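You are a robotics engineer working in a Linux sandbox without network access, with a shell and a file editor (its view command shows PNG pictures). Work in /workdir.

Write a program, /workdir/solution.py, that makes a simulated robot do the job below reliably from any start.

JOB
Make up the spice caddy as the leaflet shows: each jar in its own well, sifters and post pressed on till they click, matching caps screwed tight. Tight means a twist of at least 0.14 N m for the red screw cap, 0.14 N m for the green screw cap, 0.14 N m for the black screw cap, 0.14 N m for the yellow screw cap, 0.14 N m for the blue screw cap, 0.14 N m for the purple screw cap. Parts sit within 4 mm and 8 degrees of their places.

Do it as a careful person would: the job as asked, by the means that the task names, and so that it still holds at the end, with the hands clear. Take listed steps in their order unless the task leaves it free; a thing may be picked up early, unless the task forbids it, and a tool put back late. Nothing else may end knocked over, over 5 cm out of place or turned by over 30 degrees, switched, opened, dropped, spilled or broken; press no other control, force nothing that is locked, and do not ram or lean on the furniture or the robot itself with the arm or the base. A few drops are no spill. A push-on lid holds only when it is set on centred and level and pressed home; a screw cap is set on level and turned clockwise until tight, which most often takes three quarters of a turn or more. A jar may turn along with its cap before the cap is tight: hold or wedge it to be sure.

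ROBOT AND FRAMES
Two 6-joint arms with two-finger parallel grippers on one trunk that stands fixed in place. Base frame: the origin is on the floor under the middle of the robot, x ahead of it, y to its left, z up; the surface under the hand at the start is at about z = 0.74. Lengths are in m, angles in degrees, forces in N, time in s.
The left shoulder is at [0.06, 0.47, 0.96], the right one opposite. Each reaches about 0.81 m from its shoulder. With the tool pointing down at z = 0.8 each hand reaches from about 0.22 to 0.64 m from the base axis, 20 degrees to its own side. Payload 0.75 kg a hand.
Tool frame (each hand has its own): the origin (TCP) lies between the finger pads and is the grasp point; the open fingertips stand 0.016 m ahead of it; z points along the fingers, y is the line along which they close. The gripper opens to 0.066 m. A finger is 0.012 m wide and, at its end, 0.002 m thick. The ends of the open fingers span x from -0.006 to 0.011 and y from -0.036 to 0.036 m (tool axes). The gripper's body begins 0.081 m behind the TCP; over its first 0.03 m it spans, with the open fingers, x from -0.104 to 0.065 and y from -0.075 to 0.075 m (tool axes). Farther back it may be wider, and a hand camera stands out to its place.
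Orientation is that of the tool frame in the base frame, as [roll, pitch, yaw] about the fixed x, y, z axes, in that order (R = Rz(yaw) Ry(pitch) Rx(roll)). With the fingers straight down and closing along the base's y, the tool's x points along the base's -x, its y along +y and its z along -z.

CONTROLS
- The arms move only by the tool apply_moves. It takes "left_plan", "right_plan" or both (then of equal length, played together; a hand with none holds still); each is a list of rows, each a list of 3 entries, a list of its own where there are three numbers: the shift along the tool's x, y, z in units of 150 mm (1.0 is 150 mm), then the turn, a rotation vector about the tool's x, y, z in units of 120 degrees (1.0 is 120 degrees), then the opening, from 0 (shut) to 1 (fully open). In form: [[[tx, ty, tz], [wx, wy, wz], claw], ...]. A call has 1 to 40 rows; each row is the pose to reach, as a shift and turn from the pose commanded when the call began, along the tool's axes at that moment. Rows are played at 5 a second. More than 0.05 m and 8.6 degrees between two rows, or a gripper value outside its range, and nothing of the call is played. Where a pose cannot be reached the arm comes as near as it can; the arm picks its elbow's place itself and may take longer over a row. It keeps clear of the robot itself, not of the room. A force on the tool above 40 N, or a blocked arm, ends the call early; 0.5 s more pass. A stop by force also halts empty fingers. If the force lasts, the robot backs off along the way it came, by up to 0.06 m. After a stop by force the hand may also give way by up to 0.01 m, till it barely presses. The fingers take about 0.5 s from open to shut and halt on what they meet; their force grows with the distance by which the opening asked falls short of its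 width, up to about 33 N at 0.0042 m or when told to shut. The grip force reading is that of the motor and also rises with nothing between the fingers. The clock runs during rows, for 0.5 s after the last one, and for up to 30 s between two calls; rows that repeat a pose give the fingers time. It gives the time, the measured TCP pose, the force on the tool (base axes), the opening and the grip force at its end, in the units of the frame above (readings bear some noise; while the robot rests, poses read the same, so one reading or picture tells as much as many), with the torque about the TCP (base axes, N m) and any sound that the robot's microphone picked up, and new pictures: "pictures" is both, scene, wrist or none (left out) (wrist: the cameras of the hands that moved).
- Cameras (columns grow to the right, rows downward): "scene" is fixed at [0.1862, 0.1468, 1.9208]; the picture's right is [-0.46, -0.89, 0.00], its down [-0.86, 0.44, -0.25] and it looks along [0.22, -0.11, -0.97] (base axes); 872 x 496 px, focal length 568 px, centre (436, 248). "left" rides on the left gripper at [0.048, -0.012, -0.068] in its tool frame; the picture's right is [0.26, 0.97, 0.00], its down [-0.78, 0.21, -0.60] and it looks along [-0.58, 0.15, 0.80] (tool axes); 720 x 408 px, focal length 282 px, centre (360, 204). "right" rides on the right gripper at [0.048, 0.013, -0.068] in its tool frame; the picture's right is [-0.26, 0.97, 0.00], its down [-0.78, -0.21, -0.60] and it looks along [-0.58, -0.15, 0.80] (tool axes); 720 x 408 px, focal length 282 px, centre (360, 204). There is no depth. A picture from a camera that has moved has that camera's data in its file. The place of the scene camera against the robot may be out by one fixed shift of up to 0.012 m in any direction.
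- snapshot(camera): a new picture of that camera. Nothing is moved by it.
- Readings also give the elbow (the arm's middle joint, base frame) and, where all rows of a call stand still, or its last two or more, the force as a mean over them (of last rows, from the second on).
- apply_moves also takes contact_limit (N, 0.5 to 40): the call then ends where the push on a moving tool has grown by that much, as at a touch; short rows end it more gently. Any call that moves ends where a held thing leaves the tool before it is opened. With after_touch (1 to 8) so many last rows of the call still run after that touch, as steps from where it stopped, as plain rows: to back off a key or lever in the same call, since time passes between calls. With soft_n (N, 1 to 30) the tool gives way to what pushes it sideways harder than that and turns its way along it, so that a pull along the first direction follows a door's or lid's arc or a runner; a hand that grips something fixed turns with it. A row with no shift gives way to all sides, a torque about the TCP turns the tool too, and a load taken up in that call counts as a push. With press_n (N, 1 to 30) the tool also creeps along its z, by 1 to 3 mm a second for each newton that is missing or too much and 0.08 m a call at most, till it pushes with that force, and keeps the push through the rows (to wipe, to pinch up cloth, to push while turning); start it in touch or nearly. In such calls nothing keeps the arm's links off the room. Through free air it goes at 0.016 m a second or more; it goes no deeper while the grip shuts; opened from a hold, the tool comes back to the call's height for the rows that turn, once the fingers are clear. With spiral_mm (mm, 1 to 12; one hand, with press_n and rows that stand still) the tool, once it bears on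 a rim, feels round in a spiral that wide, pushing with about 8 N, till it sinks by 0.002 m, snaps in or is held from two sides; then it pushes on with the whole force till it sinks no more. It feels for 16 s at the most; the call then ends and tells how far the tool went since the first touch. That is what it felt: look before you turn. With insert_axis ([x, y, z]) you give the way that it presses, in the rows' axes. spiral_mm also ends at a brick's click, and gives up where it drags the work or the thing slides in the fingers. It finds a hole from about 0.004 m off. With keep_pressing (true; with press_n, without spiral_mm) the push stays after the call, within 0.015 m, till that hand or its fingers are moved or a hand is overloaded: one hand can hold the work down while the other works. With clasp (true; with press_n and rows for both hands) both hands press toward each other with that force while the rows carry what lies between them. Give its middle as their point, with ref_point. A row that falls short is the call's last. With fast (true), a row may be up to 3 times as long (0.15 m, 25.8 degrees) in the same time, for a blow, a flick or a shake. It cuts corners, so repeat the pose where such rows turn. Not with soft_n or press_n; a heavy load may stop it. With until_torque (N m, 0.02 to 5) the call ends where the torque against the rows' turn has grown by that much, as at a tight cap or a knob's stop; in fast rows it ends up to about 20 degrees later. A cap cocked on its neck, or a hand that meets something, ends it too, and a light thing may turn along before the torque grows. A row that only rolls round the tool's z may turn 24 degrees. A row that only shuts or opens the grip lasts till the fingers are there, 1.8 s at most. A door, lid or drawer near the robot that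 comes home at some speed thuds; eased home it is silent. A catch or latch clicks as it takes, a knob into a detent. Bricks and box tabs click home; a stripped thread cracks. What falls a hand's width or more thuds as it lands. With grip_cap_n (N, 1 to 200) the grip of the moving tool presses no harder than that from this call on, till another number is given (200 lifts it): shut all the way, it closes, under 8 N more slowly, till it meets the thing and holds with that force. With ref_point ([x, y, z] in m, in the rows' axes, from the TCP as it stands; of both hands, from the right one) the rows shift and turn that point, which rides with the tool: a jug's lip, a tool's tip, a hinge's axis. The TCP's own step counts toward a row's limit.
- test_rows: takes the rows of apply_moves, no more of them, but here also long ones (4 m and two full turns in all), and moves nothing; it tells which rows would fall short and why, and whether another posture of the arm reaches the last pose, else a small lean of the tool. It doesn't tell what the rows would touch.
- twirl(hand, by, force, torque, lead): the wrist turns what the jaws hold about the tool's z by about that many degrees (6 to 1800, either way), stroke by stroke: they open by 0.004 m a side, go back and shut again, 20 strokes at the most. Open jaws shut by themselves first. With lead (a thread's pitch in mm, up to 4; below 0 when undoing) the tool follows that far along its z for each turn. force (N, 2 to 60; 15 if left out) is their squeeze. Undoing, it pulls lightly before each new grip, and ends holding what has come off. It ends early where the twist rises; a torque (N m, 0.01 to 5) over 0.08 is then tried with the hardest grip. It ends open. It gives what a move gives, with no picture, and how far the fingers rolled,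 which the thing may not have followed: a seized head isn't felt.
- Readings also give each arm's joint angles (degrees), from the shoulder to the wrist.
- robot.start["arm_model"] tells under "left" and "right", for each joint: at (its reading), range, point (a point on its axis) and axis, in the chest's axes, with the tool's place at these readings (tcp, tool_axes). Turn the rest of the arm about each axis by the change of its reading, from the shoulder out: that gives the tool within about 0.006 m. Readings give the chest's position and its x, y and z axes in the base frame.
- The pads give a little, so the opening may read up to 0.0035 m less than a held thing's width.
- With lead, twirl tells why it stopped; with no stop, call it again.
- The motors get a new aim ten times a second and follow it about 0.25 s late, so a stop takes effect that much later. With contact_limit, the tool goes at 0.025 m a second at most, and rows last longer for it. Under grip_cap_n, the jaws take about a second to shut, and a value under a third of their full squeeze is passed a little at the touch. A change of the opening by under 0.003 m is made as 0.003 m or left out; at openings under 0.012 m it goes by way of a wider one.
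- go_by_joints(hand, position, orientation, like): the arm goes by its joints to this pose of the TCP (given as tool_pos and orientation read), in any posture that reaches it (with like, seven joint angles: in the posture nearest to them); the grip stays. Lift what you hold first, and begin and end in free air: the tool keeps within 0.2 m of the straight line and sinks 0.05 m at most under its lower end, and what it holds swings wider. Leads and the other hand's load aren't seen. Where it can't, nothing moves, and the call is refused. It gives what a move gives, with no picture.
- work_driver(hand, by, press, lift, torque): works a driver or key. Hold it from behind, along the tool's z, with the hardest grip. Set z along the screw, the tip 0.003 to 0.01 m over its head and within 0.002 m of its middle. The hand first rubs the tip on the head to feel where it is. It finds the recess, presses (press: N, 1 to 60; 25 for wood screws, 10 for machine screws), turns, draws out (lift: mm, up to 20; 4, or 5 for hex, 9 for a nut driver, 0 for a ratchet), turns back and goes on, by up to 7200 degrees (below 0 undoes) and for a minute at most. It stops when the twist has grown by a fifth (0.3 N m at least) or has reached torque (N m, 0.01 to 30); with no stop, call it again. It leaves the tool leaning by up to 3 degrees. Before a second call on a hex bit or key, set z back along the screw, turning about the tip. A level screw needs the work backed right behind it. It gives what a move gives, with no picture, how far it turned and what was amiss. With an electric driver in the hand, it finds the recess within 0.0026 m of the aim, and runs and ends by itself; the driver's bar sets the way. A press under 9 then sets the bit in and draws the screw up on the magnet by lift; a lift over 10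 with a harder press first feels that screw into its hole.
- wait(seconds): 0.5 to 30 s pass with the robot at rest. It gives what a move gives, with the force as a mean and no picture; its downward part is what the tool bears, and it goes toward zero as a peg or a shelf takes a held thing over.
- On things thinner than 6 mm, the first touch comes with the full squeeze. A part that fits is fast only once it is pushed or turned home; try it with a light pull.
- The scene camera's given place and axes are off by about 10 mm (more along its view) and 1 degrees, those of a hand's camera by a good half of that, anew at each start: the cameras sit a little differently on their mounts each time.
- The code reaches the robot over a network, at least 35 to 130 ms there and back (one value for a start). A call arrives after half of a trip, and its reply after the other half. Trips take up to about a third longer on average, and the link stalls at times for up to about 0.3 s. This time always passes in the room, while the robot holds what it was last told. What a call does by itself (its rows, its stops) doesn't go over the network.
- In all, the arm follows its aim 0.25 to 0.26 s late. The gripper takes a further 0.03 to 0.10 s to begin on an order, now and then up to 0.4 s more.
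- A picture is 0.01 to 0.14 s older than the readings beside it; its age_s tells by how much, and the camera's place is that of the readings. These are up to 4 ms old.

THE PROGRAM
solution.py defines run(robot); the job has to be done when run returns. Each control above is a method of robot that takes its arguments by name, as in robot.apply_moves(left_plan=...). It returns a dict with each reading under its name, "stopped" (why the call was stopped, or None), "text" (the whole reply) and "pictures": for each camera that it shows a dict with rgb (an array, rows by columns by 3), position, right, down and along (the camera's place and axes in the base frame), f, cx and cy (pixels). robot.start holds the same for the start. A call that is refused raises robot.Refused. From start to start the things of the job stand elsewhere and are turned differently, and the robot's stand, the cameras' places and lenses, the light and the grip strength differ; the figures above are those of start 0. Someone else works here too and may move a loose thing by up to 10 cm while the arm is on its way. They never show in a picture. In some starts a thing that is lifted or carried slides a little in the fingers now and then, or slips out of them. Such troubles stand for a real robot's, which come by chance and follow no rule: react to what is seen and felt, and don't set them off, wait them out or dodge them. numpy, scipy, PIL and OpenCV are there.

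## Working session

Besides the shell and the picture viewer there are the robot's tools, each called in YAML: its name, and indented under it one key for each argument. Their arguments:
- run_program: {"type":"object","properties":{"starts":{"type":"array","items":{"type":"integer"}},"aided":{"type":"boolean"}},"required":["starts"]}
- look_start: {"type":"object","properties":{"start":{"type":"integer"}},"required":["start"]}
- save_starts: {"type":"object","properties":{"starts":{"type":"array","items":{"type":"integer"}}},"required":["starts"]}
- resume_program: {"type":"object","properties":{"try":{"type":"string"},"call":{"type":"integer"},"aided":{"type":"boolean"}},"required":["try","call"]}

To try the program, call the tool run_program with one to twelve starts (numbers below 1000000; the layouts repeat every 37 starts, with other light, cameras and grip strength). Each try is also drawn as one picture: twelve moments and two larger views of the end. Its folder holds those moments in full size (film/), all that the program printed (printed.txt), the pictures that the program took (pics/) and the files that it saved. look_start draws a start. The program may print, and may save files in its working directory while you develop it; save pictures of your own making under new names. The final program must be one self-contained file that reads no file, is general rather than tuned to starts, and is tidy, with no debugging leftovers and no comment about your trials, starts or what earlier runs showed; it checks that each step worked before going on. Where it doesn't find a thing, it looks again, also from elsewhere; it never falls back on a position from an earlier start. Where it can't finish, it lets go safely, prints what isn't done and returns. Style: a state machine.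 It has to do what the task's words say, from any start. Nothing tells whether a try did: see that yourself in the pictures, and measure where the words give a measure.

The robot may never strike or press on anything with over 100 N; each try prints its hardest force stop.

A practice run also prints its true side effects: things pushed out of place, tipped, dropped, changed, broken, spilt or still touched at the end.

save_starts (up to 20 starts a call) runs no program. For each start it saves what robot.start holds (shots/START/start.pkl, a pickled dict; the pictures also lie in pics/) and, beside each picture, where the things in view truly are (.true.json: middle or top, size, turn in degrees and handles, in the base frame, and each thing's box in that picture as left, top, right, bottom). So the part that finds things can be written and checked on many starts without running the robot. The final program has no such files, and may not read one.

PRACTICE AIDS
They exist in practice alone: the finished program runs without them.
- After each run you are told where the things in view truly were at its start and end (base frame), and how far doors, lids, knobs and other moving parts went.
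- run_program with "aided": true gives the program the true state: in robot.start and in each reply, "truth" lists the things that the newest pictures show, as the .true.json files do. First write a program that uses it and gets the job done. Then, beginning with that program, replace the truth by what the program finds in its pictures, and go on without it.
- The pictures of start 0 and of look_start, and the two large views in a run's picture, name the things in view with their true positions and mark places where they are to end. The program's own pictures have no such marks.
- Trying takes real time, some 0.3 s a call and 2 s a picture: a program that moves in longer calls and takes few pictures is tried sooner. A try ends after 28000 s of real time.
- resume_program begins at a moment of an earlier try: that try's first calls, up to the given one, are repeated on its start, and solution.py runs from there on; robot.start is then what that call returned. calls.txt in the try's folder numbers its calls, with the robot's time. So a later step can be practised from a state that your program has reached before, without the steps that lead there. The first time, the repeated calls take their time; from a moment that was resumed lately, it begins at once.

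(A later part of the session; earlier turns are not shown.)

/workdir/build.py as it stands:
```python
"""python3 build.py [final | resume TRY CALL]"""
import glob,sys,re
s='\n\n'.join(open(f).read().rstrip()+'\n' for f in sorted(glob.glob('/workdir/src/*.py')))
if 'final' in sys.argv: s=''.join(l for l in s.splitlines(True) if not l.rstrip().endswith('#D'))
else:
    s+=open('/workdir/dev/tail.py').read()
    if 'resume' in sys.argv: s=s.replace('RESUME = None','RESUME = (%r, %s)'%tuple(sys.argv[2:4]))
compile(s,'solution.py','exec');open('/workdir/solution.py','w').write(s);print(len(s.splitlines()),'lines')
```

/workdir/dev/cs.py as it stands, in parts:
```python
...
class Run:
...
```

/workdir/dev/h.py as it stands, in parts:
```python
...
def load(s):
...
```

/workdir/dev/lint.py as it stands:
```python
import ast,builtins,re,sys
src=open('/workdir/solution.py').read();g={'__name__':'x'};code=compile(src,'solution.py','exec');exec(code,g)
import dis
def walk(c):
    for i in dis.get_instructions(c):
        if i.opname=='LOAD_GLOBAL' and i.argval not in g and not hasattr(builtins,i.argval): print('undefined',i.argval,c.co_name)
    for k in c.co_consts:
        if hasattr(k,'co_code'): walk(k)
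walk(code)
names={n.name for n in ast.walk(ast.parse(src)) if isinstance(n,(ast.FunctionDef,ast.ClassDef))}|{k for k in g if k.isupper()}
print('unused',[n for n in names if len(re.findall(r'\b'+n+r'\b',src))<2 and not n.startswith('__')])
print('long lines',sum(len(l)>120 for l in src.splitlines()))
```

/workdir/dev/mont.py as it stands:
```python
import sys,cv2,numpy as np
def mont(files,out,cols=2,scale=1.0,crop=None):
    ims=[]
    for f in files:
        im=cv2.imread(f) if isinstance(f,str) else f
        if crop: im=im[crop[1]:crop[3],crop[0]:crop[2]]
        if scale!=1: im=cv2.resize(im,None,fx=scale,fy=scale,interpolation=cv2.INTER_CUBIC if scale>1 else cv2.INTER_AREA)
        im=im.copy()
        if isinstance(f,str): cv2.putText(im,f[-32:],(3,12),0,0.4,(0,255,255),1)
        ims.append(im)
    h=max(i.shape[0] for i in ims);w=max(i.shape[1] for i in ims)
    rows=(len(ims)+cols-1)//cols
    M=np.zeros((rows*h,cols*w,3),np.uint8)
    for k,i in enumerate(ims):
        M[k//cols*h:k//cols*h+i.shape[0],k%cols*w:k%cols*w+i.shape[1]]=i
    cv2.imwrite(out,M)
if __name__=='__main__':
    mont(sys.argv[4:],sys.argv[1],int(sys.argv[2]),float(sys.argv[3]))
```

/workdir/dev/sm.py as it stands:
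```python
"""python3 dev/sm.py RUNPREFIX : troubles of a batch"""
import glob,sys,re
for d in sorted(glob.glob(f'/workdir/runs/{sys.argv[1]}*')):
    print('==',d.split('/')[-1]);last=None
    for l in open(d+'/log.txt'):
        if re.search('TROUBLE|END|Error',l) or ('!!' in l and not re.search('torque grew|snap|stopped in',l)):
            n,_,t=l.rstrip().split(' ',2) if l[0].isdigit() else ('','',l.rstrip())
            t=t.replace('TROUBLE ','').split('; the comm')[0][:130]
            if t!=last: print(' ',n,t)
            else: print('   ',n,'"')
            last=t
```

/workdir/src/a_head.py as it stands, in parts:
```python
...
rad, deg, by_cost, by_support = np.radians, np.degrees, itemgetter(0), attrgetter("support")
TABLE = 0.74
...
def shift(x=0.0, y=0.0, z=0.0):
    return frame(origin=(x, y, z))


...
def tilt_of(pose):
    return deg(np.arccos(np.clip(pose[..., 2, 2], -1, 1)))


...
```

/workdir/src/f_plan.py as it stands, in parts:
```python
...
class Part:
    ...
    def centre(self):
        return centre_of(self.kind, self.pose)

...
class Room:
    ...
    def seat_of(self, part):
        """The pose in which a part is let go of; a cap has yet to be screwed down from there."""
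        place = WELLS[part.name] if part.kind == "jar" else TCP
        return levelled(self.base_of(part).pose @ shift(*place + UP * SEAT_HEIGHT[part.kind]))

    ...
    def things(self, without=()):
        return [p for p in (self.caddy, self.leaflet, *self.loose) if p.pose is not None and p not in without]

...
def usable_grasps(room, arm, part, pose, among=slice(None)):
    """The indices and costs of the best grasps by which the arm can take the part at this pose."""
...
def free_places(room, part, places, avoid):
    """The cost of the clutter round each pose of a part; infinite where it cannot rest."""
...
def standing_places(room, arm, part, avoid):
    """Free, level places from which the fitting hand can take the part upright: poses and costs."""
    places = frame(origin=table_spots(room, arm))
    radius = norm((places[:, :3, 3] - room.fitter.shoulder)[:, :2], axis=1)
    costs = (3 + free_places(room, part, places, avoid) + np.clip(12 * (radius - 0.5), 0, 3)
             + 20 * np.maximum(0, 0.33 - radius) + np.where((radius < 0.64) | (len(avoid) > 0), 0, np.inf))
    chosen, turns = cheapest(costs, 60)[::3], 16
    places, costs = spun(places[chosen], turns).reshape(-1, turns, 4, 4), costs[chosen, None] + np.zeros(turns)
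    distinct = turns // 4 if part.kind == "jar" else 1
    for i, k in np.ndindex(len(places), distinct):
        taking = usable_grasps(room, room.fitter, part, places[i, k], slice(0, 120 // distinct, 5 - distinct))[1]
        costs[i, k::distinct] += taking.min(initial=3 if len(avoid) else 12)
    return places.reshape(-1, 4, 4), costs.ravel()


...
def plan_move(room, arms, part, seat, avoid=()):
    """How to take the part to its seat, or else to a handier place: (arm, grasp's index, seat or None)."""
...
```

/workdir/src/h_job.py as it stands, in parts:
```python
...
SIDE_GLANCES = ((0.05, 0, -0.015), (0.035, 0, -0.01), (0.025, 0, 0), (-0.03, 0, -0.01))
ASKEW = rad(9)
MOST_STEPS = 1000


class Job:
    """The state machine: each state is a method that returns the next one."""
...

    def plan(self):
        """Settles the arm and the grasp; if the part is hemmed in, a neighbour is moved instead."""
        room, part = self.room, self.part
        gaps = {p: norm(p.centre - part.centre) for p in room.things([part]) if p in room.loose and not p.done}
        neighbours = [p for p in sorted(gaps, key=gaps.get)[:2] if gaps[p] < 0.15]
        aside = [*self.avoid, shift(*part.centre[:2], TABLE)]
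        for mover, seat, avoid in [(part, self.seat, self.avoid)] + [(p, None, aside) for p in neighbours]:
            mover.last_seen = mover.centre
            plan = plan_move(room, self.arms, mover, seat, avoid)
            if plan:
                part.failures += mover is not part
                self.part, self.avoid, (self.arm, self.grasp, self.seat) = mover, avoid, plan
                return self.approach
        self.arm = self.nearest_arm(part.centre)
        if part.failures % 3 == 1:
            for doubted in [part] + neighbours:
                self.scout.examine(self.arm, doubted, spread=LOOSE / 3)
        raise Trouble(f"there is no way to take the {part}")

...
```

```bash
cd /workdir && python3 - <<'E'
from dev.ed import *
sub('f','''    costs = (3 + free_places(room, part, places, avoid) + np.clip(12 * (radius - 0.5), 0, 3)
             + 20 * np.maximum(0, 0.33 - radius) + np.where((radius < 0.64) | (len(avoid) > 0), 0, np.inf))
''','''    costs = 3 + free_places(room, part, places, avoid) + np.interp(radius, (0, 0.33, 0.5, 0.75), (6.6, 0, 0, 3))
    if not len(avoid):
        costs += np.select([radius < 0.64, radius < 0.69], [0, 3], np.inf)
''')
cut('h','    def plan(self):','        for mover, seat','''    def plan(self):
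        """Settles the arm and the grasp. What hems the part in, or lies where it is to be passed on, goes first."""
        room, part = self.room, self.part
        free = any(len(usable_grasps(room, arm, part, part.pose)[0]) for arm in self.arms)
        crowded = np.array([room.front + 0.07, PASSING_LINE]) if free else part.centre[:2]
        gaps = {p: norm(p.centre[:2] - crowded) for p in room.things([part]) if p in room.loose and not p.done}
        neighbours = [p for p in sorted(gaps, key=gaps.get)[:2] if gaps[p] < 0.15]
        aside = [*self.avoid, shift(*crowded, TABLE)]
''')
sub('h','''ASKEW = rad(9)
''','''ASKEW = rad(9)
PASSING_LINE = -0.07
''')
E
cat > dev/r23.py <<'E'
exec(open('/workdir/dev/cs.py').read())
def go(room,arms,p):
    j=Job.__new__(Job);j.room,j.arms,j.part,j.seat,j.avoid=room,arms,p,room.seat_of(p),();p.failures=0
    global D;o=[];D=lambda *a:o.append(a[1:]);t=time.time()
    try: j.plan()
    except Trouble as e: o.append(e)
    print(o,'%.1fs'%(time.time()-t))
R=Run('023_start202');room,arms=R.room(759);go(room,arms,room.part('sifter','THYME'))
for d in sorted(glob.glob('runs/023_*')):
    R=Run(d[5:]);n=next(x['n'] for x in R.rooms if sum(p['done'] for p in x['parts'])==6);room,arms=R.room(n)
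    room.part('cap','ONION').pose=shift(room.front+.07,-.07,TABLE);room.part('cap','SALT').pose=shift(room.front+.15,-.06,TABLE);room.part('cap','THYME').pose=shift(room.front+.04,-.14,TABLE)
    p=room.part('sifter','MUSTARD');q=min([s for s in room.loose if s.kind=='sifter'],key=lambda s:s.centre[1]);p.pose,q.pose=q.pose,p.pose
    print(d[-3:],round(room.front,2),end=' ');go(room,arms,p)
E
timeout 500 python3 dev/r23.py
```

```text
[('thyme sifter', [(10.5, 'right', 0, False)])] 1.5s
192 0.29 [('mustard sifter', [(24.9, 'right', 20, False)])] 0.6s
200 0.29 [('mustard sifter', [(25.2, 'right', -20, False)])] 0.9s
201 0.2 [('mustard sifter', [(13.7, 'right', 0, False)])] 2.4s
202 0.3 [('mustard sifter', [(24.8, 'right', 20, False)])] 0.9s
203 0.25 [('mustard sifter', [(5.3, 'right', 0, False)])] 1.9s
204 0.24 [('mustard sifter', [(4.1, 'right', -10, False)])] 1.8s
205 0.24 [('mustard sifter', []), ('onion cap', [(9.2, 'right', 0, False), (3.5, 'left', 10, False)])] 3.6s
206 0.24 [('mustard sifter', [(3.9, 'right', 0, False)])] 1.8s
207 0.25 [('mustard sifter', [(14.4, 'right', 0, False)])] 1.2s
208 0.24 [('mustard sifter', [(14.0, 'right', 0, False)])] 1.4s
```

```bash
cd /workdir && python3 - <<'E'
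from dev.ed import *
sub('f','''        costs += np.select([radius < 0.64, radius < 0.69], [0, 3], np.inf)
''','''        costs += np.select([radius < 0.64, radius < 0.64 + 0.01 * part.failures], [0, 3], np.inf)
''')
E
timeout 500 python3 dev/r23.py; python3 - <<'E'
import glob,re,collections
c=collections.Counter()
for f in sorted(glob.glob('/workdir/runs/02[0123]_*/log.txt')):
    for l in open(f):
        if ' plans ' in l:
            p=eval(l[l.index('['):])
            if p and min(p)[0]>13: print(f[14:26],l.strip())
E
```

```text
[('thyme sifter', []), ('paprika sifter', [(9.2, 'right', 0, False), (4.3, 'left', 10, False)])] 3.5s
192 0.29 [('mustard sifter', []), ('onion cap', [(9.1, 'right', 0, False), (4.6, 'left', 10, False)])] 3.3s
200 0.29 [('mustard sifter', []), ('onion cap', [(9.6, 'right', 0, False), (4.7, 'left', 10, False)])] 3.4s
201 0.2 [('mustard sifter', []), ('onion cap', [(9.3, 'right', 0, False), (3.9, 'left', 10, False)])] 5.7s
202 0.3 [('mustard sifter', []), ('onion cap', [(10.1, 'right', 10, False), (4.6, 'left', 10, False)])] 3.4s
203 0.25 [('mustard sifter', [(5.3, 'right', 0, False)])] 1.7s
204 0.24 [('mustard sifter', [(4.1, 'right', -10, False)])] 1.6s
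205 0.24 [('mustard sifter', []), ('onion cap', [(9.2, 'right', 0, False), (3.5, 'left', 10, False)])] 3.5s
206 0.24 [('mustard sifter', [(3.9, 'right', 0, False)])] 1.5s
207 0.25 [('mustard sifter', []), ('onion cap', [(10.0, 'right', 10, False), (4.5, 'left', 10, False)])] 3.7s
208 0.24 [('mustard sifter', []), ('onion cap', [(9.6, 'right', 0, False), (3.7, 'left', 10, False)])] 3.8s
020_start115 638 894 plans thyme sifter [(14.7, 'right', 46, False)]
020_start118 260 522 plans onion jar [(14.0, 'left', 105, False)]
020_start120 578 840 plans mustard sifter [(13.2, 'right', 46, False)]
021_start125 399 604 plans paprika jar [(13.7, 'left', 120, False)]
021_start126 114 237 plans post [(14.7, 'left', -90, False)]
021_start126 251 410 plans onion jar [(23.4, 'left', -90, False)]
021_start147 131 254 plans pepper jar [(19.8, 'left', -90, False)]
022_start133 249 422 plans salt jar [(21.8, 'left', -120, False)]
022_start134 205 386 plans post [(22.7, 'left', 105, False)]
022_start155 162 317 plans onion jar [(14.2, 'left', 90, False)]
022_start161 261 443 plans onion jar [(14.6, 'left', -135, False)]
022_start161 307 518 plans onion jar [(24.4, 'left', 135, False)]
023_start192 154 292 plans onion jar [(13.9, 'left', -105, False)]
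023_start200 251 411 plans onion jar [(23.4, 'left', -90, False)]
023_start200 490 744 plans salt sifter [(18.6, 'right', 10, False)]
023_start200 514 773 plans salt sifter [(19.6, 'right', 10, False)]
023_start200 538 798 plans salt sifter [(20.5, 'right', 10, False)]
023_start200 566 827 plans salt sifter [(21.6, 'right', 10, False)]
023_start202 288 487 plans onion jar [(14.5, 'left', -105, False)]
023_start202 619 922 plans mustard sifter [(18.3, 'right', 10, False)]
023_start202 643 950 plans mustard sifter [(19.2, 'right', 10, False)]
023_start202 670 976 plans mustard sifter [(20.2, 'right', 10, False)]
023_start202 695 1001 plans mustard sifter [(21.3, 'right', 10, False)]
023_start203 401 638 plans pepper jar [(14.5, 'left', 135, False)]
023_start205 815 1172 plans pepper sifter [(13.6, 'right', 46, False)]
023_start208 206 385 plans post [(30.1, 'left', 105, False)]
```

```bash
cd /workdir && python3 - <<'E'
from dev.ed import *
sub('f','''    for i, k in np.ndindex(len(places), distinct):
''','''    out_of_reach = 3 if len(avoid) else 12 if arm.held or tilt_of(part.pose) > 20 else np.inf
    for i, k in np.ndindex(len(places), distinct):
''')
sub('f','''initial=3 if len(avoid) else 12)''','''initial=out_of_reach)''')
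E
cat >> dev/r23.py <<'E'
R=Run('023_start200');room,arms=R.room(490);go(room,arms,room.part('sifter','SALT'))
R=Run('023_start202');room,arms=R.room(619);go(room,arms,room.part('sifter','MUSTARD'))
E
timeout 500 python3 dev/r23.py | tail -5; cat > dev/r24.py <<'E'
"""is there always a passing place when the zone is empty?"""
exec(open('/workdir/dev/cs.py').read())
for d in sorted(glob.glob('runs/02*_*')):
    try: R=Run(d[5:]);n=next(x['n'] for x in R.rooms if sum(p['done'] for p in x['parts'])==6)
    except Exception as e: continue
    room,arms=R.room(n);o=[]
    for q in room.loose:
        if not q.done and q.pose is not None and norm(q.centre[:2]-(room.front+.07,-.07))<.12: q.pose=None
    for k in ('sifter','cap'):
        p=min([s for s in room.loose if s.kind==k and s.pose is not None],key=lambda s:abs(s.centre[1]+.3)+abs(s.centre[0]-.45));p.last_seen=p.centre;D=lambda *a:o.append(a[2] and a[2][0][0]);plan_move(room,arms[:1],p,None)
    print(d[-3:],o,end='; ')
E
timeout 500 python3 dev/r24.py
```

```text
206 0.24 [('mustard sifter', [(3.9, 'right', 0, False)])] 1.7s
207 0.25 [('mustard sifter', []), ('onion cap', [(10.0, 'right', 10, False), (4.5, 'left', 10, False)])] 3.7s
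208 0.24 [('mustard sifter', []), ('onion cap', [(9.6, 'right', 0, False), (3.7, 'left', 10, False)])] 3.8s
[('salt sifter', []), ('mustard sifter', [(9.4, 'right', 0, False), (4.1, 'left', 10, False)])] 3.7s
[('mustard sifter', []), ('paprika sifter', [(9.7, 'right', 0, False), (4.1, 'left', 10, False)])] 3.4s
115 [5.2, 5.2]; 116 [5.1, 5.1]; 117 [3.9, 3.9]; 118 [5.0, 5.1]; 119 [3.7, 3.7]; 120 [3.8, 3.7]; 121 [3.9, 3.9]; 122 [4.4, 4.4]; 123 [4.5, 4.4]; 124 [5.5, 5.6]; 125 [3.6, 3.7]; 126 [5.0, 5.0]; 127 [4.7, 5.0]; 128 [5.0, 5.1]; 129 [3.9, 3.9]; 147 [4.1, 3.9]; 130 [3.2, 3.3]; 131 [4.4, 4.5]; 132 [3.5, 3.5]; 133 [4.5, 4.5]; 134 [4.2, 4.3]; 135 [5.1, 5.2]; 136 [4.5, 4.5]; 155 [5.1, 5.1]; 158 [3.9, 3.9]; 161 [5.3, 5.4]; 192 [5.1, 5.1]; 200 [5.1, 5.1]; 201 [4.6, 4.6]; 202 [5.0, 5.1]; 203 [3.9, 3.9]; 204 [3.1, 3.2]; 205 [4.3, 4.3]; 206 [3.5, 3.5]; 207 [4.5, 4.5]; 208 [4.2, 4.3]; 
```

```bash
cd /workdir && python3 build.py && python3 dev/lint.py && rm -rf src_bak_023 && cp -r src src_bak_024; df -h /workdir | tail -1
```

```text
2482 lines
unused []
long lines 12
/dev/vda        252G   11G   71G  14% /
```

run_program:
  starts: [237,238,242,209,210,211,212,213,214,215]
  aided: true

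```text
start 237: the program ran to its end; ended at 2218 s after 1587 calls; force stops 0; side effects: none; picture: runs/024_start237/film.png
truly, at the start (base frame, m): spice caddy middle [0.556, 0.046, 0.769], turned -90.0 degrees; square paprika jar middle [0.659, 0.217, 0.792], turned -171.0 degrees; square thyme jar middle [0.585, 0.339, 0.802], turned -77.0 degrees; square pepper jar middle [0.356, 0.203, 0.792], turned 128.0 degrees; square mustard jar middle [0.553, 0.454, 0.802], turned -85.0 degrees; square salt jar middle [0.345, 0.356, 0.802], turned 53.0 degrees; square onion jar middle [0.456, 0.593, 0.762], turned 65.0 degrees; sifter middle [0.358, -0.288, 0.756], turned -12.0 degrees; red screw cap middle [0.665, -0.285, 0.763], turned -35.0 degrees; sifter middle [0.571, -0.169, 0.753], turned -178.0 degrees; green screw cap middle [0.455, -0.253, 0.763], turned 23.0 degrees; sifter middle [0.366, -0.074, 0.746], turned -135.0 degrees; black screw cap middle [0.412, -0.363, 0.763], turned 9.0 degrees; sifter middle [0.396, -0.145, 0.746], turned -122.0 degrees; yellow screw cap middle [0.546, -0.369, 0.763], turned -90.0 degrees; sifter middle [0.393, -0.456, 0.746], turned -161.0 degrees
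truly, at the end (base frame, m): spice caddy middle [0.414, 0.135, 0.769], turned -90.0 degrees; square paprika jar middle [0.369, 0.215, 0.802], turned 87.0 degrees; square thyme jar middle [0.368, 0.135, 0.802], turned 177.0 degrees; square pepper jar middle [0.368, 0.055, 0.802], turned 87.0 degrees; square mustard jar middle [0.461, 0.215, 0.802], turned 177.0 degrees; square salt jar middle [0.46, 0.135, 0.802], turned 87.0 degrees; square onion jar middle [0.46, 0.055, 0.802], turned 177.0 degrees; red screw cap middle [0.369, 0.215, 0.847], turned -153.0 degrees; green screw cap middle [0.368, 0.135, 0.847], turned -127.0 degrees; black screw cap middle [0.368, 0.055, 0.847], turned -76.0 degrees; yellow screw cap middle [0.461, 0.215, 0.847], turned 147.0 degrees; blue screw cap middle [0.46, 0.135, 0.847], turned -129.0 degrees; purple screw cap middle [0.46, 0.055, 0.847], turned -66.0 degrees; carrying post middle [0.414, 0.135, 0.847], turned -1.0 degrees; slate board middle [0.497, 0.408, 0.745], turned -92.0 degrees; tea light middle [0.45, -0.617, 0.748], turned -90.0 degrees

start 238: the program ran to its end; ended at 2150 s after 1480 calls; force stops 0; side effects: none; picture: runs/024_start238/film.png
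truly, at the start (base frame, m): spice caddy middle [0.48, 0.007, 0.769], turned -104.0 degrees; square paprika jar middle [0.32, 0.213, 0.792], turned -48.0 degrees; square thyme jar middle [0.633, 0.381, 0.762], turned 112.0 degrees; square pepper jar middle [0.497, 0.301, 0.802], turned -81.0 degrees; square mustard jar middle [0.443, 0.448, 0.802], turned -78.0 degrees; square salt jar middle [0.337, 0.383, 0.802], turned -159.0 degrees; square onion jar middle [0.235, 0.486, 0.802], turned 154.0 degrees; sifter middle [0.669, -0.265, 0.746], turned 40.0 degrees; red screw cap middle [0.451, -0.201, 0.763], turned -8.0 degrees; sifter middle [0.281, -0.095, 0.746], turned 165.0 degrees; green screw cap middle [0.302, -0.229, 0.763], turned -175.0 degrees; sifter middle [0.367, -0.45, 0.746], turned -2.0 degrees; black screw cap middle [0.509, -0.396, 0.763], turned -4.0 degrees; sifter middle [0.324, 0.104, 0.746], turned -1.0 degrees; yellow screw cap middle [0.449, -0.365, 0.763], turned -90.0 degrees; sifter middle [0.296, -0.338, 0.756], turned 45.0 degrees
truly, at the end (base frame, m): spice caddy middle [0.383, 0.104, 0.769], turned -105.0 degrees; square paprika jar middle [0.359, 0.193, 0.802], turned -17.0 degrees; square thyme jar middle [0.339, 0.116, 0.802], turned 73.0 degrees; square pepper jar middle [0.319, 0.038, 0.802], turned -107.0 degrees; square mustard jar middle [0.448, 0.17, 0.802], turned 163.0 degrees; square salt jar middle [0.428, 0.093, 0.802], turned 73.0 degrees; square onion jar middle [0.408, 0.015, 0.802], turned 163.0 degrees; red screw cap middle [0.359, 0.193, 0.847], turned 178.0 degrees; green screw cap middle [0.339, 0.116, 0.847], turned 13.0 degrees; black screw cap middle [0.319, 0.038, 0.847], turned -137.0 degrees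; yellow screw cap middle [0.448, 0.17, 0.847], turned 178.0 degrees; blue screw cap middle [0.428, 0.093, 0.847], turned -100.0 degrees; purple screw cap middle [0.408, 0.015, 0.847], turned -108.0 degrees; carrying post middle [0.383, 0.104, 0.847], turned -51.0 degrees; slate board middle [0.393, 0.395, 0.745], turned -85.0 degrees; tea light middle [0.35, -0.617, 0.748], turned -90.0 degrees

start 242: the program ran to its end; ended at 2139 s after 1494 calls; force stops 0; side effects: none; picture: runs/024_start242/film.png
truly, at the start (base frame, m): spice caddy middle [0.521, 0.097, 0.769], turned -93.0 degrees; square paprika jar middle [0.318, 0.621, 0.762], turned -68.0 degrees; square thyme jar middle [0.575, 0.275, 0.792], turned -35.0 degrees; square pepper jar middle [0.42, 0.576, 0.795], turned -30.0 degrees; square mustard jar middle [0.51, 0.475, 0.802], turned -83.0 degrees; square salt jar middle [0.501, 0.386, 0.802], turned -119.0 degrees; square onion jar middle [0.361, 0.159, 0.792], turned 11.0 degrees; sifter middle [0.354, -0.23, 0.756], turned 159.0 degrees; red screw cap middle [0.659, -0.359, 0.753], turned -87.0 degrees; sifter middle [0.356, 0.029, 0.746], turned 10.0 degrees; green screw cap middle [0.553, -0.189, 0.763], turned -3.0 degrees; sifter middle [0.319, -0.354, 0.756], turned 28.0 degrees; black screw cap middle [0.385, -0.389, 0.753], turned -81.0 degrees; sifter middle [0.702, -0.151, 0.746], turned -76.0 degrees; yellow screw cap middle [0.496, -0.319, 0.763], turned -90.0 degrees; sifter middle [0.486, -0.082, 0.746], turned -88.0 degrees
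truly, at the end (base frame, m): spice caddy middle [0.411, 0.134, 0.769], turned -92.0 degrees; square paprika jar middle [0.369, 0.216, 0.802], turned -95.0 degrees; square thyme jar middle [0.365, 0.136, 0.802], turned -95.0 degrees; square pepper jar middle [0.362, 0.056, 0.802], turned 175.0 degrees; square mustard jar middle [0.461, 0.212, 0.802], turned 175.0 degrees; square salt jar middle [0.457, 0.132, 0.802], turned 175.0 degrees; square onion jar middle [0.454, 0.052, 0.802], turned 85.0 degrees; red screw cap middle [0.369, 0.216, 0.847], turned 156.0 degrees; green screw cap middle [0.365, 0.136, 0.847], turned -4.0 degrees; black screw cap middle [0.362, 0.056, 0.847], turned -123.0 degrees; yellow screw cap middle [0.461, 0.212, 0.847], turned 99.0 degrees; blue screw cap middle [0.457, 0.132, 0.847], turned -80.0 degrees; purple screw cap middle [0.454, 0.052, 0.847], turned 100.0 degrees; carrying post middle [0.411, 0.134, 0.847], turned 5.0 degrees; tea light middle [0.4, -0.567, 0.748], turned -90.0 degrees; slate board middle [0.455, 0.427, 0.745], turned -90.0 degrees

start 209: the program ran to its end; ended at 1967 s after 1437 calls; force stops 0; side effects: none; picture: runs/024_start209/film.png
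truly, at the start (base frame, m): spice caddy middle [0.535, 0.075, 0.769], turned -69.0 degrees; square paprika jar middle [0.34, 0.528, 0.792], turned 170.0 degrees; square thyme jar middle [0.352, 0.186, 0.762], turned 5.0 degrees; square pepper jar middle [0.505, 0.532, 0.796], turned 135.0 degrees; square mustard jar middle [0.538, 0.427, 0.802], turned -85.0 degrees; square salt jar middle [0.345, 0.403, 0.802], turned -122.0 degrees; square onion jar middle [0.634, 0.3, 0.802], turned 60.0 degrees; sifter middle [0.448, -0.203, 0.756], turned -96.0 degrees; red screw cap middle [0.532, -0.225, 0.763], turned -60.0 degrees; sifter middle [0.361, -0.063, 0.746], turned -17.0 degrees; green screw cap middle [0.701, -0.409, 0.753], turned 140.0 degrees; sifter middle [0.445, -0.358, 0.756], turned -42.0 degrees; black screw cap middle [0.44, -0.448, 0.753], turned -147.0 degrees; sifter middle [0.705, -0.205, 0.746], turned 97.0 degrees; yellow screw cap middle [0.546, -0.369, 0.763], turned -90.0 degrees; sifter middle [0.631, -0.244, 0.756], turned -169.0 degrees
truly, at the end (base frame, m): spice caddy middle [0.404, 0.13, 0.769], turned -88.0 degrees; square paprika jar middle [0.356, 0.209, 0.802], turned 89.0 degrees; square thyme jar middle [0.358, 0.129, 0.802], turned 179.0 degrees; square pepper jar middle [0.36, 0.049, 0.802], turned -1.0 degrees; square mustard jar middle [0.448, 0.211, 0.802], turned 179.0 degrees; square salt jar middle [0.45, 0.131, 0.802], turned 179.0 degrees; square onion jar middle [0.452, 0.051, 0.802], turned -1.0 degrees; red screw cap middle [0.356, 0.209, 0.847], turned 149.0 degrees; green screw cap middle [0.358, 0.129, 0.847], turned -16.0 degrees; black screw cap middle [0.36, 0.049, 0.847], turned 58.0 degrees; yellow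 screw cap middle [0.448, 0.211, 0.847], turned 148.0 degrees; blue screw cap middle [0.45, 0.131, 0.847], turned -109.0 degrees; purple screw cap middle [0.452, 0.051, 0.847], turned 26.0 degrees; carrying post middle [0.404, 0.13, 0.847], turned 40.0 degrees; slate board middle [0.481, 0.382, 0.745], turned -92.0 degrees; tea light middle [0.45, -0.617, 0.748], turned -90.0 degrees

start 210: the program ran to its end; ended at 2399 s after 1589 calls; force stops 0; side effects: none; picture: runs/024_start210/film.png
truly, at the start (base frame, m): spice caddy middle [0.514, 0.045, 0.769], turned -97.0 degrees; square paprika jar middle [0.379, 0.593, 0.762], turned -143.0 degrees; square thyme jar middle [0.337, 0.45, 0.802], turned -33.0 degrees; square pepper jar middle [0.651, 0.426, 0.792], turned -76.0 degrees; square mustard jar middle [0.484, 0.45, 0.802], turned -81.0 degrees; square salt jar middle [0.511, 0.226, 0.762], turned 26.0 degrees; square onion jar middle [0.342, 0.119, 0.792], turned 138.0 degrees; sifter middle [0.306, -0.468, 0.746], turned 93.0 degrees; red screw cap middle [0.421, -0.291, 0.763], turned 88.0 degrees; sifter middle [0.631, -0.216, 0.752], turned -160.0 degrees; green screw cap middle [0.493, -0.183, 0.763], turned 31.0 degrees; sifter middle [0.511, -0.485, 0.746], turned -45.0 degrees; black screw cap middle [0.636, -0.422, 0.758], turned -97.0 degrees; sifter middle [0.603, -0.137, 0.746], turned -109.0 degrees; yellow screw cap middle [0.496, -0.369, 0.763], turned -90.0 degrees; sifter middle [0.353, -0.244, 0.756], turned 104.0 degrees
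truly, at the end (base frame, m): spice caddy middle [0.395, 0.123, 0.769], turned -97.0 degrees; square paprika jar middle [0.359, 0.208, 0.802], turned -10.0 degrees; square thyme jar middle [0.35, 0.129, 0.802], turned -100.0 degrees; square pepper jar middle [0.34, 0.05, 0.802], turned 170.0 degrees; square mustard jar middle [0.451, 0.197, 0.802], turned 170.0 degrees; square salt jar middle [0.441, 0.118, 0.802], turned 80.0 degrees; square onion jar middle [0.431, 0.038, 0.802], turned 170.0 degrees; red screw cap middle [0.359, 0.208, 0.847], turned -27.0 degrees; green screw cap middle [0.35, 0.129, 0.847], turned -85.0 degrees; black screw cap middle [0.34, 0.05, 0.847], turned 147.0 degrees; yellow screw cap middle [0.451, 0.197, 0.847], turned -175.0 degrees; blue screw cap middle [0.441, 0.118, 0.847], turned 35.0 degrees; purple screw cap middle [0.431, 0.038, 0.847], turned 66.0 degrees; carrying post middle [0.395, 0.123, 0.847], turned -117.0 degrees; slate board middle [0.431, 0.4, 0.745], turned -88.0 degrees; tea light middle [0.4, -0.617, 0.748], turned -90.0 degrees

start 211: the program ran to its end; ended at 2351 s after 1640 calls; force stops 0; side effects: none; picture: runs/024_start211/film.png
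truly, at the start (base frame, m): spice caddy middle [0.533, 0.079, 0.769], turned -97.0 degrees; square paprika jar middle [0.368, 0.169, 0.792], turned 137.0 degrees; square thyme jar middle [0.46, 0.396, 0.802], turned 58.0 degrees; square pepper jar middle [0.357, 0.468, 0.802], turned 17.0 degrees; square mustard jar middle [0.549, 0.474, 0.802], turned -72.0 degrees; square salt jar middle [0.359, 0.001, 0.792], turned -169.0 degrees; square onion jar middle [0.579, 0.237, 0.782], turned -101.0 degrees; sifter middle [0.449, -0.205, 0.756], turned -18.0 degrees; red screw cap middle [0.671, -0.125, 0.753], turned 92.0 degrees; sifter middle [0.64, -0.377, 0.756], turned 78.0 degrees; green screw cap middle [0.71, -0.336, 0.753], turned 103.0 degrees; sifter middle [0.446, -0.405, 0.756], turned -31.0 degrees; black screw cap middle [0.63, -0.464, 0.753], turned 20.0 degrees; sifter middle [0.531, -0.166, 0.752], turned 54.0 degrees; yellow screw cap middle [0.546, -0.369, 0.763], turned -90.0 degrees; sifter middle [0.428, -0.122, 0.746], turned -64.0 degrees
truly, at the end (base frame, m): spice caddy middle [0.406, 0.145, 0.769], turned -89.0 degrees; square paprika jar middle [0.358, 0.224, 0.802], turned 179.0 degrees; square thyme jar middle [0.36, 0.144, 0.802], turned -2.0 degrees; square pepper jar middle [0.361, 0.064, 0.802], turned -92.0 degrees; square mustard jar middle [0.45, 0.226, 0.802], turned 178.0 degrees; square salt jar middle [0.452, 0.146, 0.802], turned 178.0 degrees; square onion jar middle [0.453, 0.066, 0.802], turned 178.0 degrees; red screw cap middle [0.358, 0.224, 0.847], turned -166.0 degrees; green screw cap middle [0.36, 0.144, 0.847], turned 103.0 degrees; black screw cap middle [0.361, 0.064, 0.847], turned -107.0 degrees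; yellow screw cap middle [0.45, 0.226, 0.847], turned 164.0 degrees; blue screw cap middle [0.452, 0.146, 0.847], turned -91.0 degrees; purple screw cap middle [0.453, 0.066, 0.847], turned -6.0 degrees; carrying post middle [0.406, 0.145, 0.847], turned -29.0 degrees; slate board middle [0.504, 0.416, 0.745], turned -79.0 degrees; tea light middle [0.45, -0.617, 0.748], turned -90.0 degrees

start 212: the program ran to its end; ended at 1954 s after 1404 calls; force stops 0; side effects: none; picture: runs/024_start212/film.png
truly, at the start (base frame, m): spice caddy middle [0.517, 0.073, 0.769], turned -90.0 degrees; square paprika jar middle [0.307, 0.266, 0.792], turned -19.0 degrees; square thyme jar middle [0.407, 0.555, 0.802], turned 69.0 degrees; square pepper jar middle [0.507, 0.273, 0.792], turned 19.0 degrees; square mustard jar middle [0.499, 0.504, 0.802], turned -81.0 degrees; square salt jar middle [0.336, 0.537, 0.802], turned -132.0 degrees; square onion jar middle [0.402, 0.407, 0.802], turned 10.0 degrees; sifter middle [0.372, 0.015, 0.746], turned -23.0 degrees; red screw cap middle [0.565, -0.204, 0.763], turned 12.0 degrees; sifter middle [0.54, -0.119, 0.753], turned -11.0 degrees; green screw cap middle [0.62, -0.102, 0.753], turned 10.0 degrees; sifter middle [0.742, -0.326, 0.746], turned -100.0 degrees; black screw cap middle [0.585, -0.413, 0.753], turned 155.0 degrees; sifter middle [0.319, -0.398, 0.746], turned 9.0 degrees; yellow screw cap middle [0.496, -0.319, 0.763], turned -90.0 degrees; sifter middle [0.508, -0.444, 0.746], turned 33.0 degrees
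truly, at the end (base frame, m): spice caddy middle [0.443, 0.162, 0.769], turned -93.0 degrees; square paprika jar middle [0.402, 0.244, 0.802], turned -96.0 degrees; square thyme jar middle [0.398, 0.164, 0.802], turned 87.0 degrees; square pepper jar middle [0.393, 0.085, 0.802], turned -96.0 degrees; square mustard jar middle [0.494, 0.239, 0.802], turned 174.0 degrees; square salt jar middle [0.489, 0.159, 0.802], turned 84.0 degrees; square onion jar middle [0.485, 0.079, 0.802], turned -6.0 degrees; red screw cap middle [0.402, 0.244, 0.847], turned 174.0 degrees; green screw cap middle [0.62, -0.102, 0.753], turned 10.0 degrees; sifter middle [0.836, -0.324, 0.746], turned -100.0 degrees; black screw cap middle [0.393, 0.085, 0.847], turned 26.0 degrees; yellow screw cap middle [0.494, 0.239, 0.847], turned 158.0 degrees; blue screw cap middle [0.489, 0.159, 0.847], turned -128.0 degrees; purple screw cap middle [0.485, 0.079, 0.847], turned 66.0 degrees; carrying post middle [0.81, 0.639, 0.756], turned -135.0 degrees; tea light middle [0.4, -0.567, 0.748], turned -90.0 degrees
Not done: the thyme sifter (there is no way to take the thyme sifter)
Not done: the thyme cap (an earlier step is open)
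Not done: the post (there is no way to take the post)

start 213: the program ran to its end; ended at 2062 s after 1446 calls; force stops 0; side effects: none; picture: runs/024_start213/film.png
truly, at the start (base frame, m): spice caddy middle [0.533, 0.073, 0.769], turned -93.0 degrees; square paprika jar middle [0.534, 0.257, 0.792], turned 80.0 degrees; square thyme jar middle [0.318, 0.629, 0.762], turned 86.0 degrees; square pepper jar middle [0.404, 0.642, 0.762], turned 16.0 degrees; square mustard jar middle [0.505, 0.479, 0.802], turned -85.0 degrees; square salt jar middle [0.502, 0.367, 0.802], turned -118.0 degrees; square onion jar middle [0.309, 0.451, 0.802], turned 46.0 degrees; sifter middle [0.382, -0.134, 0.756], turned -165.0 degrees; red screw cap middle [0.651, -0.158, 0.753], turned -13.0 degrees; sifter middle [0.419, -0.255, 0.756], turned 28.0 degrees; green screw cap middle [0.306, -0.087, 0.753], turned 180.0 degrees; sifter middle [0.458, -0.454, 0.746], turned -52.0 degrees; black screw cap middle [0.556, -0.408, 0.753], turned 14.0 degrees; sifter middle [0.637, -0.244, 0.751], turned -152.0 degrees; yellow screw cap middle [0.496, -0.319, 0.763], turned -90.0 degrees; sifter middle [0.307, -0.149, 0.756], turned -155.0 degrees
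truly, at the end (base frame, m): spice caddy middle [0.38, 0.119, 0.769], turned -91.0 degrees; square paprika jar middle [0.336, 0.2, 0.802], turned 86.0 degrees; square thyme jar middle [0.334, 0.12, 0.802], turned 176.0 degrees; square pepper jar middle [0.333, 0.04, 0.802], turned -94.0 degrees; square mustard jar middle [0.428, 0.198, 0.802], turned 176.0 degrees; square salt jar middle [0.426, 0.118, 0.802], turned 176.0 degrees; square onion jar middle [0.425, 0.038, 0.802], turned -3.0 degrees; red screw cap middle [0.336, 0.2, 0.847], turned -48.0 degrees; green screw cap middle [0.334, 0.12, 0.847], turned 11.0 degrees; black screw cap middle [0.333, 0.04, 0.847], turned -125.0 degrees; yellow screw cap middle [0.428, 0.198, 0.847], turned 86.0 degrees; blue screw cap middle [0.426, 0.118, 0.847], turned 101.0 degrees; purple screw cap middle [0.425, 0.038, 0.847], turned 25.0 degrees; carrying post middle [0.38, 0.119, 0.847], turned -112.0 degrees; tea light middle [0.4, -0.567, 0.748], turned -90.0 degrees; slate board middle [0.449, 0.432, 0.745], turned -92.0 degrees

start 214: the program ran to its end; ended at 2388 s after 1663 calls; force stops 0; side effects: none; picture: runs/024_start214/film.png
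truly, at the start (base frame, m): spice caddy middle [0.535, 0.083, 0.769], turned -83.0 degrees; square paprika jar middle [0.418, 0.42, 0.802], turned 135.0 degrees; square thyme jar middle [0.498, 0.261, 0.762], turned -8.0 degrees; square pepper jar middle [0.616, 0.268, 0.776], turned -1.0 degrees; square mustard jar middle [0.52, 0.495, 0.802], turned -79.0 degrees; square salt jar middle [0.709, 0.521, 0.762], turned 111.0 degrees; square onion jar middle [0.352, 0.523, 0.802], turned -30.0 degrees; sifter middle [0.504, -0.172, 0.756], turned -175.0 degrees; red screw cap middle [0.33, -0.053, 0.753], turned 93.0 degrees; sifter middle [0.409, -0.094, 0.746], turned 175.0 degrees; green screw cap middle [0.635, -0.311, 0.759], turned 168.0 degrees; sifter middle [0.295, -0.124, 0.753], turned 98.0 degrees; black screw cap middle [0.608, -0.414, 0.753], turned 157.0 degrees; sifter middle [0.388, -0.246, 0.756], turned -107.0 degrees; yellow screw cap middle [0.492, -0.31, 0.763], turned -91.0 degrees; sifter middle [0.486, -0.402, 0.746], turned -38.0 degrees
truly, at the end (base frame, m): spice caddy middle [0.433, 0.175, 0.769], turned -84.0 degrees; square paprika jar middle [0.379, 0.249, 0.802], turned 94.0 degrees; square thyme jar middle [0.388, 0.17, 0.802], turned -176.0 degrees; square pepper jar middle [0.397, 0.09, 0.802], turned 94.0 degrees; square mustard jar middle [0.47, 0.26, 0.802], turned -86.0 degrees; square salt jar middle [0.479, 0.18, 0.802], turned 94.0 degrees; square onion jar middle [0.488, 0.101, 0.802], turned 4.0 degrees; red screw cap middle [0.379, 0.249, 0.847], turned -104.0 degrees; green screw cap middle [0.388, 0.17, 0.847], turned 48.0 degrees; black screw cap middle [0.397, 0.09, 0.847], turned 20.0 degrees; yellow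 screw cap middle [0.47, 0.26, 0.847], turned 152.0 degrees; blue screw cap middle [0.479, 0.18, 0.847], turned 49.0 degrees; purple screw cap middle [0.488, 0.101, 0.847], turned -149.0 degrees; carrying post middle [0.433, 0.175, 0.847], turned 27.0 degrees; tea light middle [0.4, -0.567, 0.748], turned -90.0 degrees; slate board middle [0.468, 0.443, 0.745], turned -86.0 degrees

start 215: the program ran to its end; ended at 2088 s after 1511 calls; force stops 0; side effects: none; picture: runs/024_start215/film.png
truly, at the start (base frame, m): spice caddy middle [0.528, 0.045, 0.769], turned -84.0 degrees; square paprika jar middle [0.32, 0.218, 0.792], turned 19.0 degrees; square thyme jar middle [0.313, 0.376, 0.802], turned -173.0 degrees; square pepper jar middle [0.287, 0.591, 0.762], turned -79.0 degrees; square mustard jar middle [0.506, 0.472, 0.802], turned -72.0 degrees; square salt jar middle [0.409, 0.413, 0.802], turned 17.0 degrees; square onion jar middle [0.54, 0.227, 0.792], turned 171.0 degrees; sifter middle [0.569, -0.131, 0.746], turned 100.0 degrees; red screw cap middle [0.643, -0.444, 0.753], turned 1.0 degrees; sifter middle [0.357, -0.131, 0.746], turned -142.0 degrees; green screw cap middle [0.348, -0.048, 0.753], turned 122.0 degrees; sifter middle [0.317, -0.259, 0.756], turned -86.0 degrees; black screw cap middle [0.503, -0.452, 0.753], turned 43.0 degrees; sifter middle [0.429, -0.434, 0.746], turned 0.0 degrees; yellow screw cap middle [0.496, -0.369, 0.763], turned -90.0 degrees; sifter middle [0.495, -0.281, 0.756], turned -8.0 degrees
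truly, at the end (base frame, m): spice caddy middle [0.414, 0.141, 0.769], turned -83.0 degrees; square paprika jar middle [0.359, 0.215, 0.802], turned 4.0 degrees; square thyme jar middle [0.369, 0.136, 0.802], turned 94.0 degrees; square pepper jar middle [0.378, 0.056, 0.802], turned 4.0 degrees; square mustard jar middle [0.451, 0.226, 0.802], turned -176.0 degrees; square salt jar middle [0.46, 0.146, 0.802], turned -86.0 degrees; square onion jar middle [0.469, 0.067, 0.802], turned 94.0 degrees; red screw cap middle [0.359, 0.215, 0.847], turned -85.0 degrees; green screw cap middle [0.369, 0.136, 0.847], turned -26.0 degrees; black screw cap middle [0.378, 0.056, 0.847], turned -84.0 degrees; yellow screw cap middle [0.451, 0.226, 0.847], turned 107.0 degrees; blue screw cap middle [0.46, 0.146, 0.847], turned -101.0 degrees; purple screw cap middle [0.469, 0.067, 0.847], turned 95.0 degrees; carrying post middle [0.414, 0.141, 0.847], turned -108.0 degrees; slate board middle [0.46, 0.415, 0.745], turned -79.0 degrees; tea light middle [0.4, -0.617, 0.748], turned -90.0 degrees
```

```bash
cd /workdir; python3 dev/sm.py 024 | grep -v '"$'; grep -n "thyme sifter\|post" runs/024_start212/log.txt | grep -v "TROUBLE\|STATE\|\[\]" | cut -c1-150 | head -30; python3 - <<'E'
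import pickle,numpy as np
x=pickle.load(open('/workdir/runs/024_start212/dump.pkl','rb'));last={}
for n,r in enumerate(x['replies']):
    for t in r.get('truth') or []:
        if 'post' in t['name'] or (t['name']=='sifter' and t['centre'][0]>.7):
            if t['name'] not in last or np.linalg.norm(np.subtract(last[t['name']],t['centre']))>.003: print(n+1,t); last[t['name']]=t['centre']
E
```

```text
== 024_start209
  1437 END real 2154 cpu 147 rss 213
== 024_start210
  220 salt jar the salt jar is not where it was
  853 paprika sifter the arm fell short
  1589 END real 2523 cpu 200 rss 218
== 024_start211
  1454 paprika cap there is no way to take the paprika cap
  1640 END real 2489 cpu 168 rss 341
== 024_start212
  680 thyme sifter the thyme sifter is not where it was
  695 thyme sifter there is no way to take the thyme sifter
  1335 post stopped in row 4 (left hand): the held thing left the tool
  1377 post there is no way to take the post
  1404 END real 2090 cpu 161 rss 215
== 024_start213
  1446 END real 2251 cpu 162 rss 215
== 024_start214
  401 thyme jar stopped in row 4 (left hand): the held thing left the tool
  1372 pepper cap the pepper cap is not down on its jar
  1663 END real 2543 cpu 204 rss 215
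== 024_start215
  1511 END real 2320 cpu 180 rss 216
== 024_start237
  527 onion sifter the onion sifter is not to be seen in the hand
  1587 END real 2419 cpu 187 rss 208
== 024_start238
  471 onion sifter the fingers did not close on the onion sifter
  487 onion sifter the onion sifter is not where it was
  1480 END real 2377 cpu 179 rss 230
== 024_start242
  735 paprika sifter there is no way to take the paprika sifter
  1494 END real 2387 cpu 179 rss 222
32:85 171 found thyme sifter p2.0/2.0 o0.95/317 w9 [ 0.7453 -0.3181  0.7477] t1.1 err[3 8 2] tt0 #-1
52:      thyme sifter [ 0.746 -0.317  0.746] t0 err[4 9 0] tt0
60:85 171 found post p0.0/0.0 o0.82/377 w6 [0.7056 0.5306 0.7541] t89.7 #-1
374:665 940 plans thyme sifter [(8.1, 'right', 39, False)]
376:669 948  update thyme sifter p0.0/2.0 o0.00/0 w0 [ 0.7456 -0.3173  0.746 ] t0.0 err[-90   7   0] tt0 #131 moved [0. 0. 0.]
377:671 953  update thyme sifter p0.0/2.0 o0.00/0 w0 [ 0.7456 -0.3173  0.746 ] t0.0 err[-90   7   0] tt0 #133 moved [0. 0. 0.]
378:674 962  update thyme sifter p0.0/3.0 o0.00/0 w0 [ 0.7456 -0.3173  0.746 ] t0.0 err[-90   7   0] tt0 #135 moved [0. 0. 0.]
379:677 970  update thyme sifter p0.0/4.0 o0.00/0 w0 [ 0.7456 -0.3173  0.746 ] t0.0 err[-90   7   0] tt0 #137 moved [0. 0. 0.]
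380:680 978  update thyme sifter p0.0/5.0 o0.00/0 w0 [ 0.7456 -0.3173  0.746 ] t0.0 err[-90   7   0] tt0 #139 moved [0. 0. 0.]
385:691 998 found thyme sifter p1.0/1.0 o0.90/87 w3 [ 0.8402 -0.3145  0.7479] t0.6 err[ 4 10  2] tt0 #-1
389:695 1003  update thyme sifter p2.0/2.0 o0.88/76 w2 [ 0.8414 -0.3139  0.7462] t0.9 err[ 5 10  0] tt0 #140 moved [1.3 0.7 0.2]
440:763 1094  update thyme sifter p2.0/2.0 o0.91/75 w2 [ 0.8399 -0.3146  0.7481] t0.2 err[4 9 2] tt0 #153 moved [-1.5 -0.8  2. ]
456:774 1113  update thyme sifter p2.0/2.0 o0.86/72 w2 [ 0.8397 -0.3148  0.7484] t0.1 err[4 9 2] tt0 #154 moved [-0.3 -0.2  0.2]
718:1309 1810 plans post [(7.5, 'left', -60, False)]
720:1313 1816  update post p0.0/0.0 o0.58/207 w2 [0.7052 0.5309 0.7542] t89.8 #235 moved [ 0.2  0.4 -2.2]
725:1334 1836  hold post p0.0/0.0 o0.67/41 w1 [0.7049 0.5326 0.7745] t89.3 #236 slid [ 0.1  0.1  0.7 -2.9  0.1  4.4] 0.0162
731:1373 1907 found post p0.0/0.0 o0.88/632 w8 [0.8054 0.6479 0.7546] t89.4 #-1
735:1377 1914  update post p0.0/0.0 o0.63/192 w2 [0.8059 0.6487 0.7527] t86.6 #241 moved [ 1.7  1.8 -5.4]
751:1387 1925  update post p0.0/0.0 o0.81/146 w2 [0.806  0.6487 0.7545] t89.1 #242 moved [-0.4 -0.3  4.9]
767:1399 1946  update post p0.0/0.0 o0.68/166 w2 [0.8056 0.6482 0.7538] t87.7 #243 moved [-0.8 -0.9 -2.4]
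1 {'name': 'sifter', 'centre': [0.742, -0.326, 0.746], 'size': [0.038, 0.038, 0.012], 'yaw': -100.0, 'tilt': 0, 'foot_top_z': [0.74, 0.752]}
666 {'name': 'sifter', 'centre': [0.79, -0.325, 0.746], 'size': [0.038, 0.038, 0.012], 'yaw': -100.0, 'tilt': 0, 'foot_top_z': [0.74, 0.752]}
667 {'name': 'sifter', 'centre': [0.836, -0.324, 0.746], 'size': [0.038, 0.038, 0.012], 'yaw': -100.0, 'tilt': 0, 'foot_top_z': [0.74, 0.752]}
```

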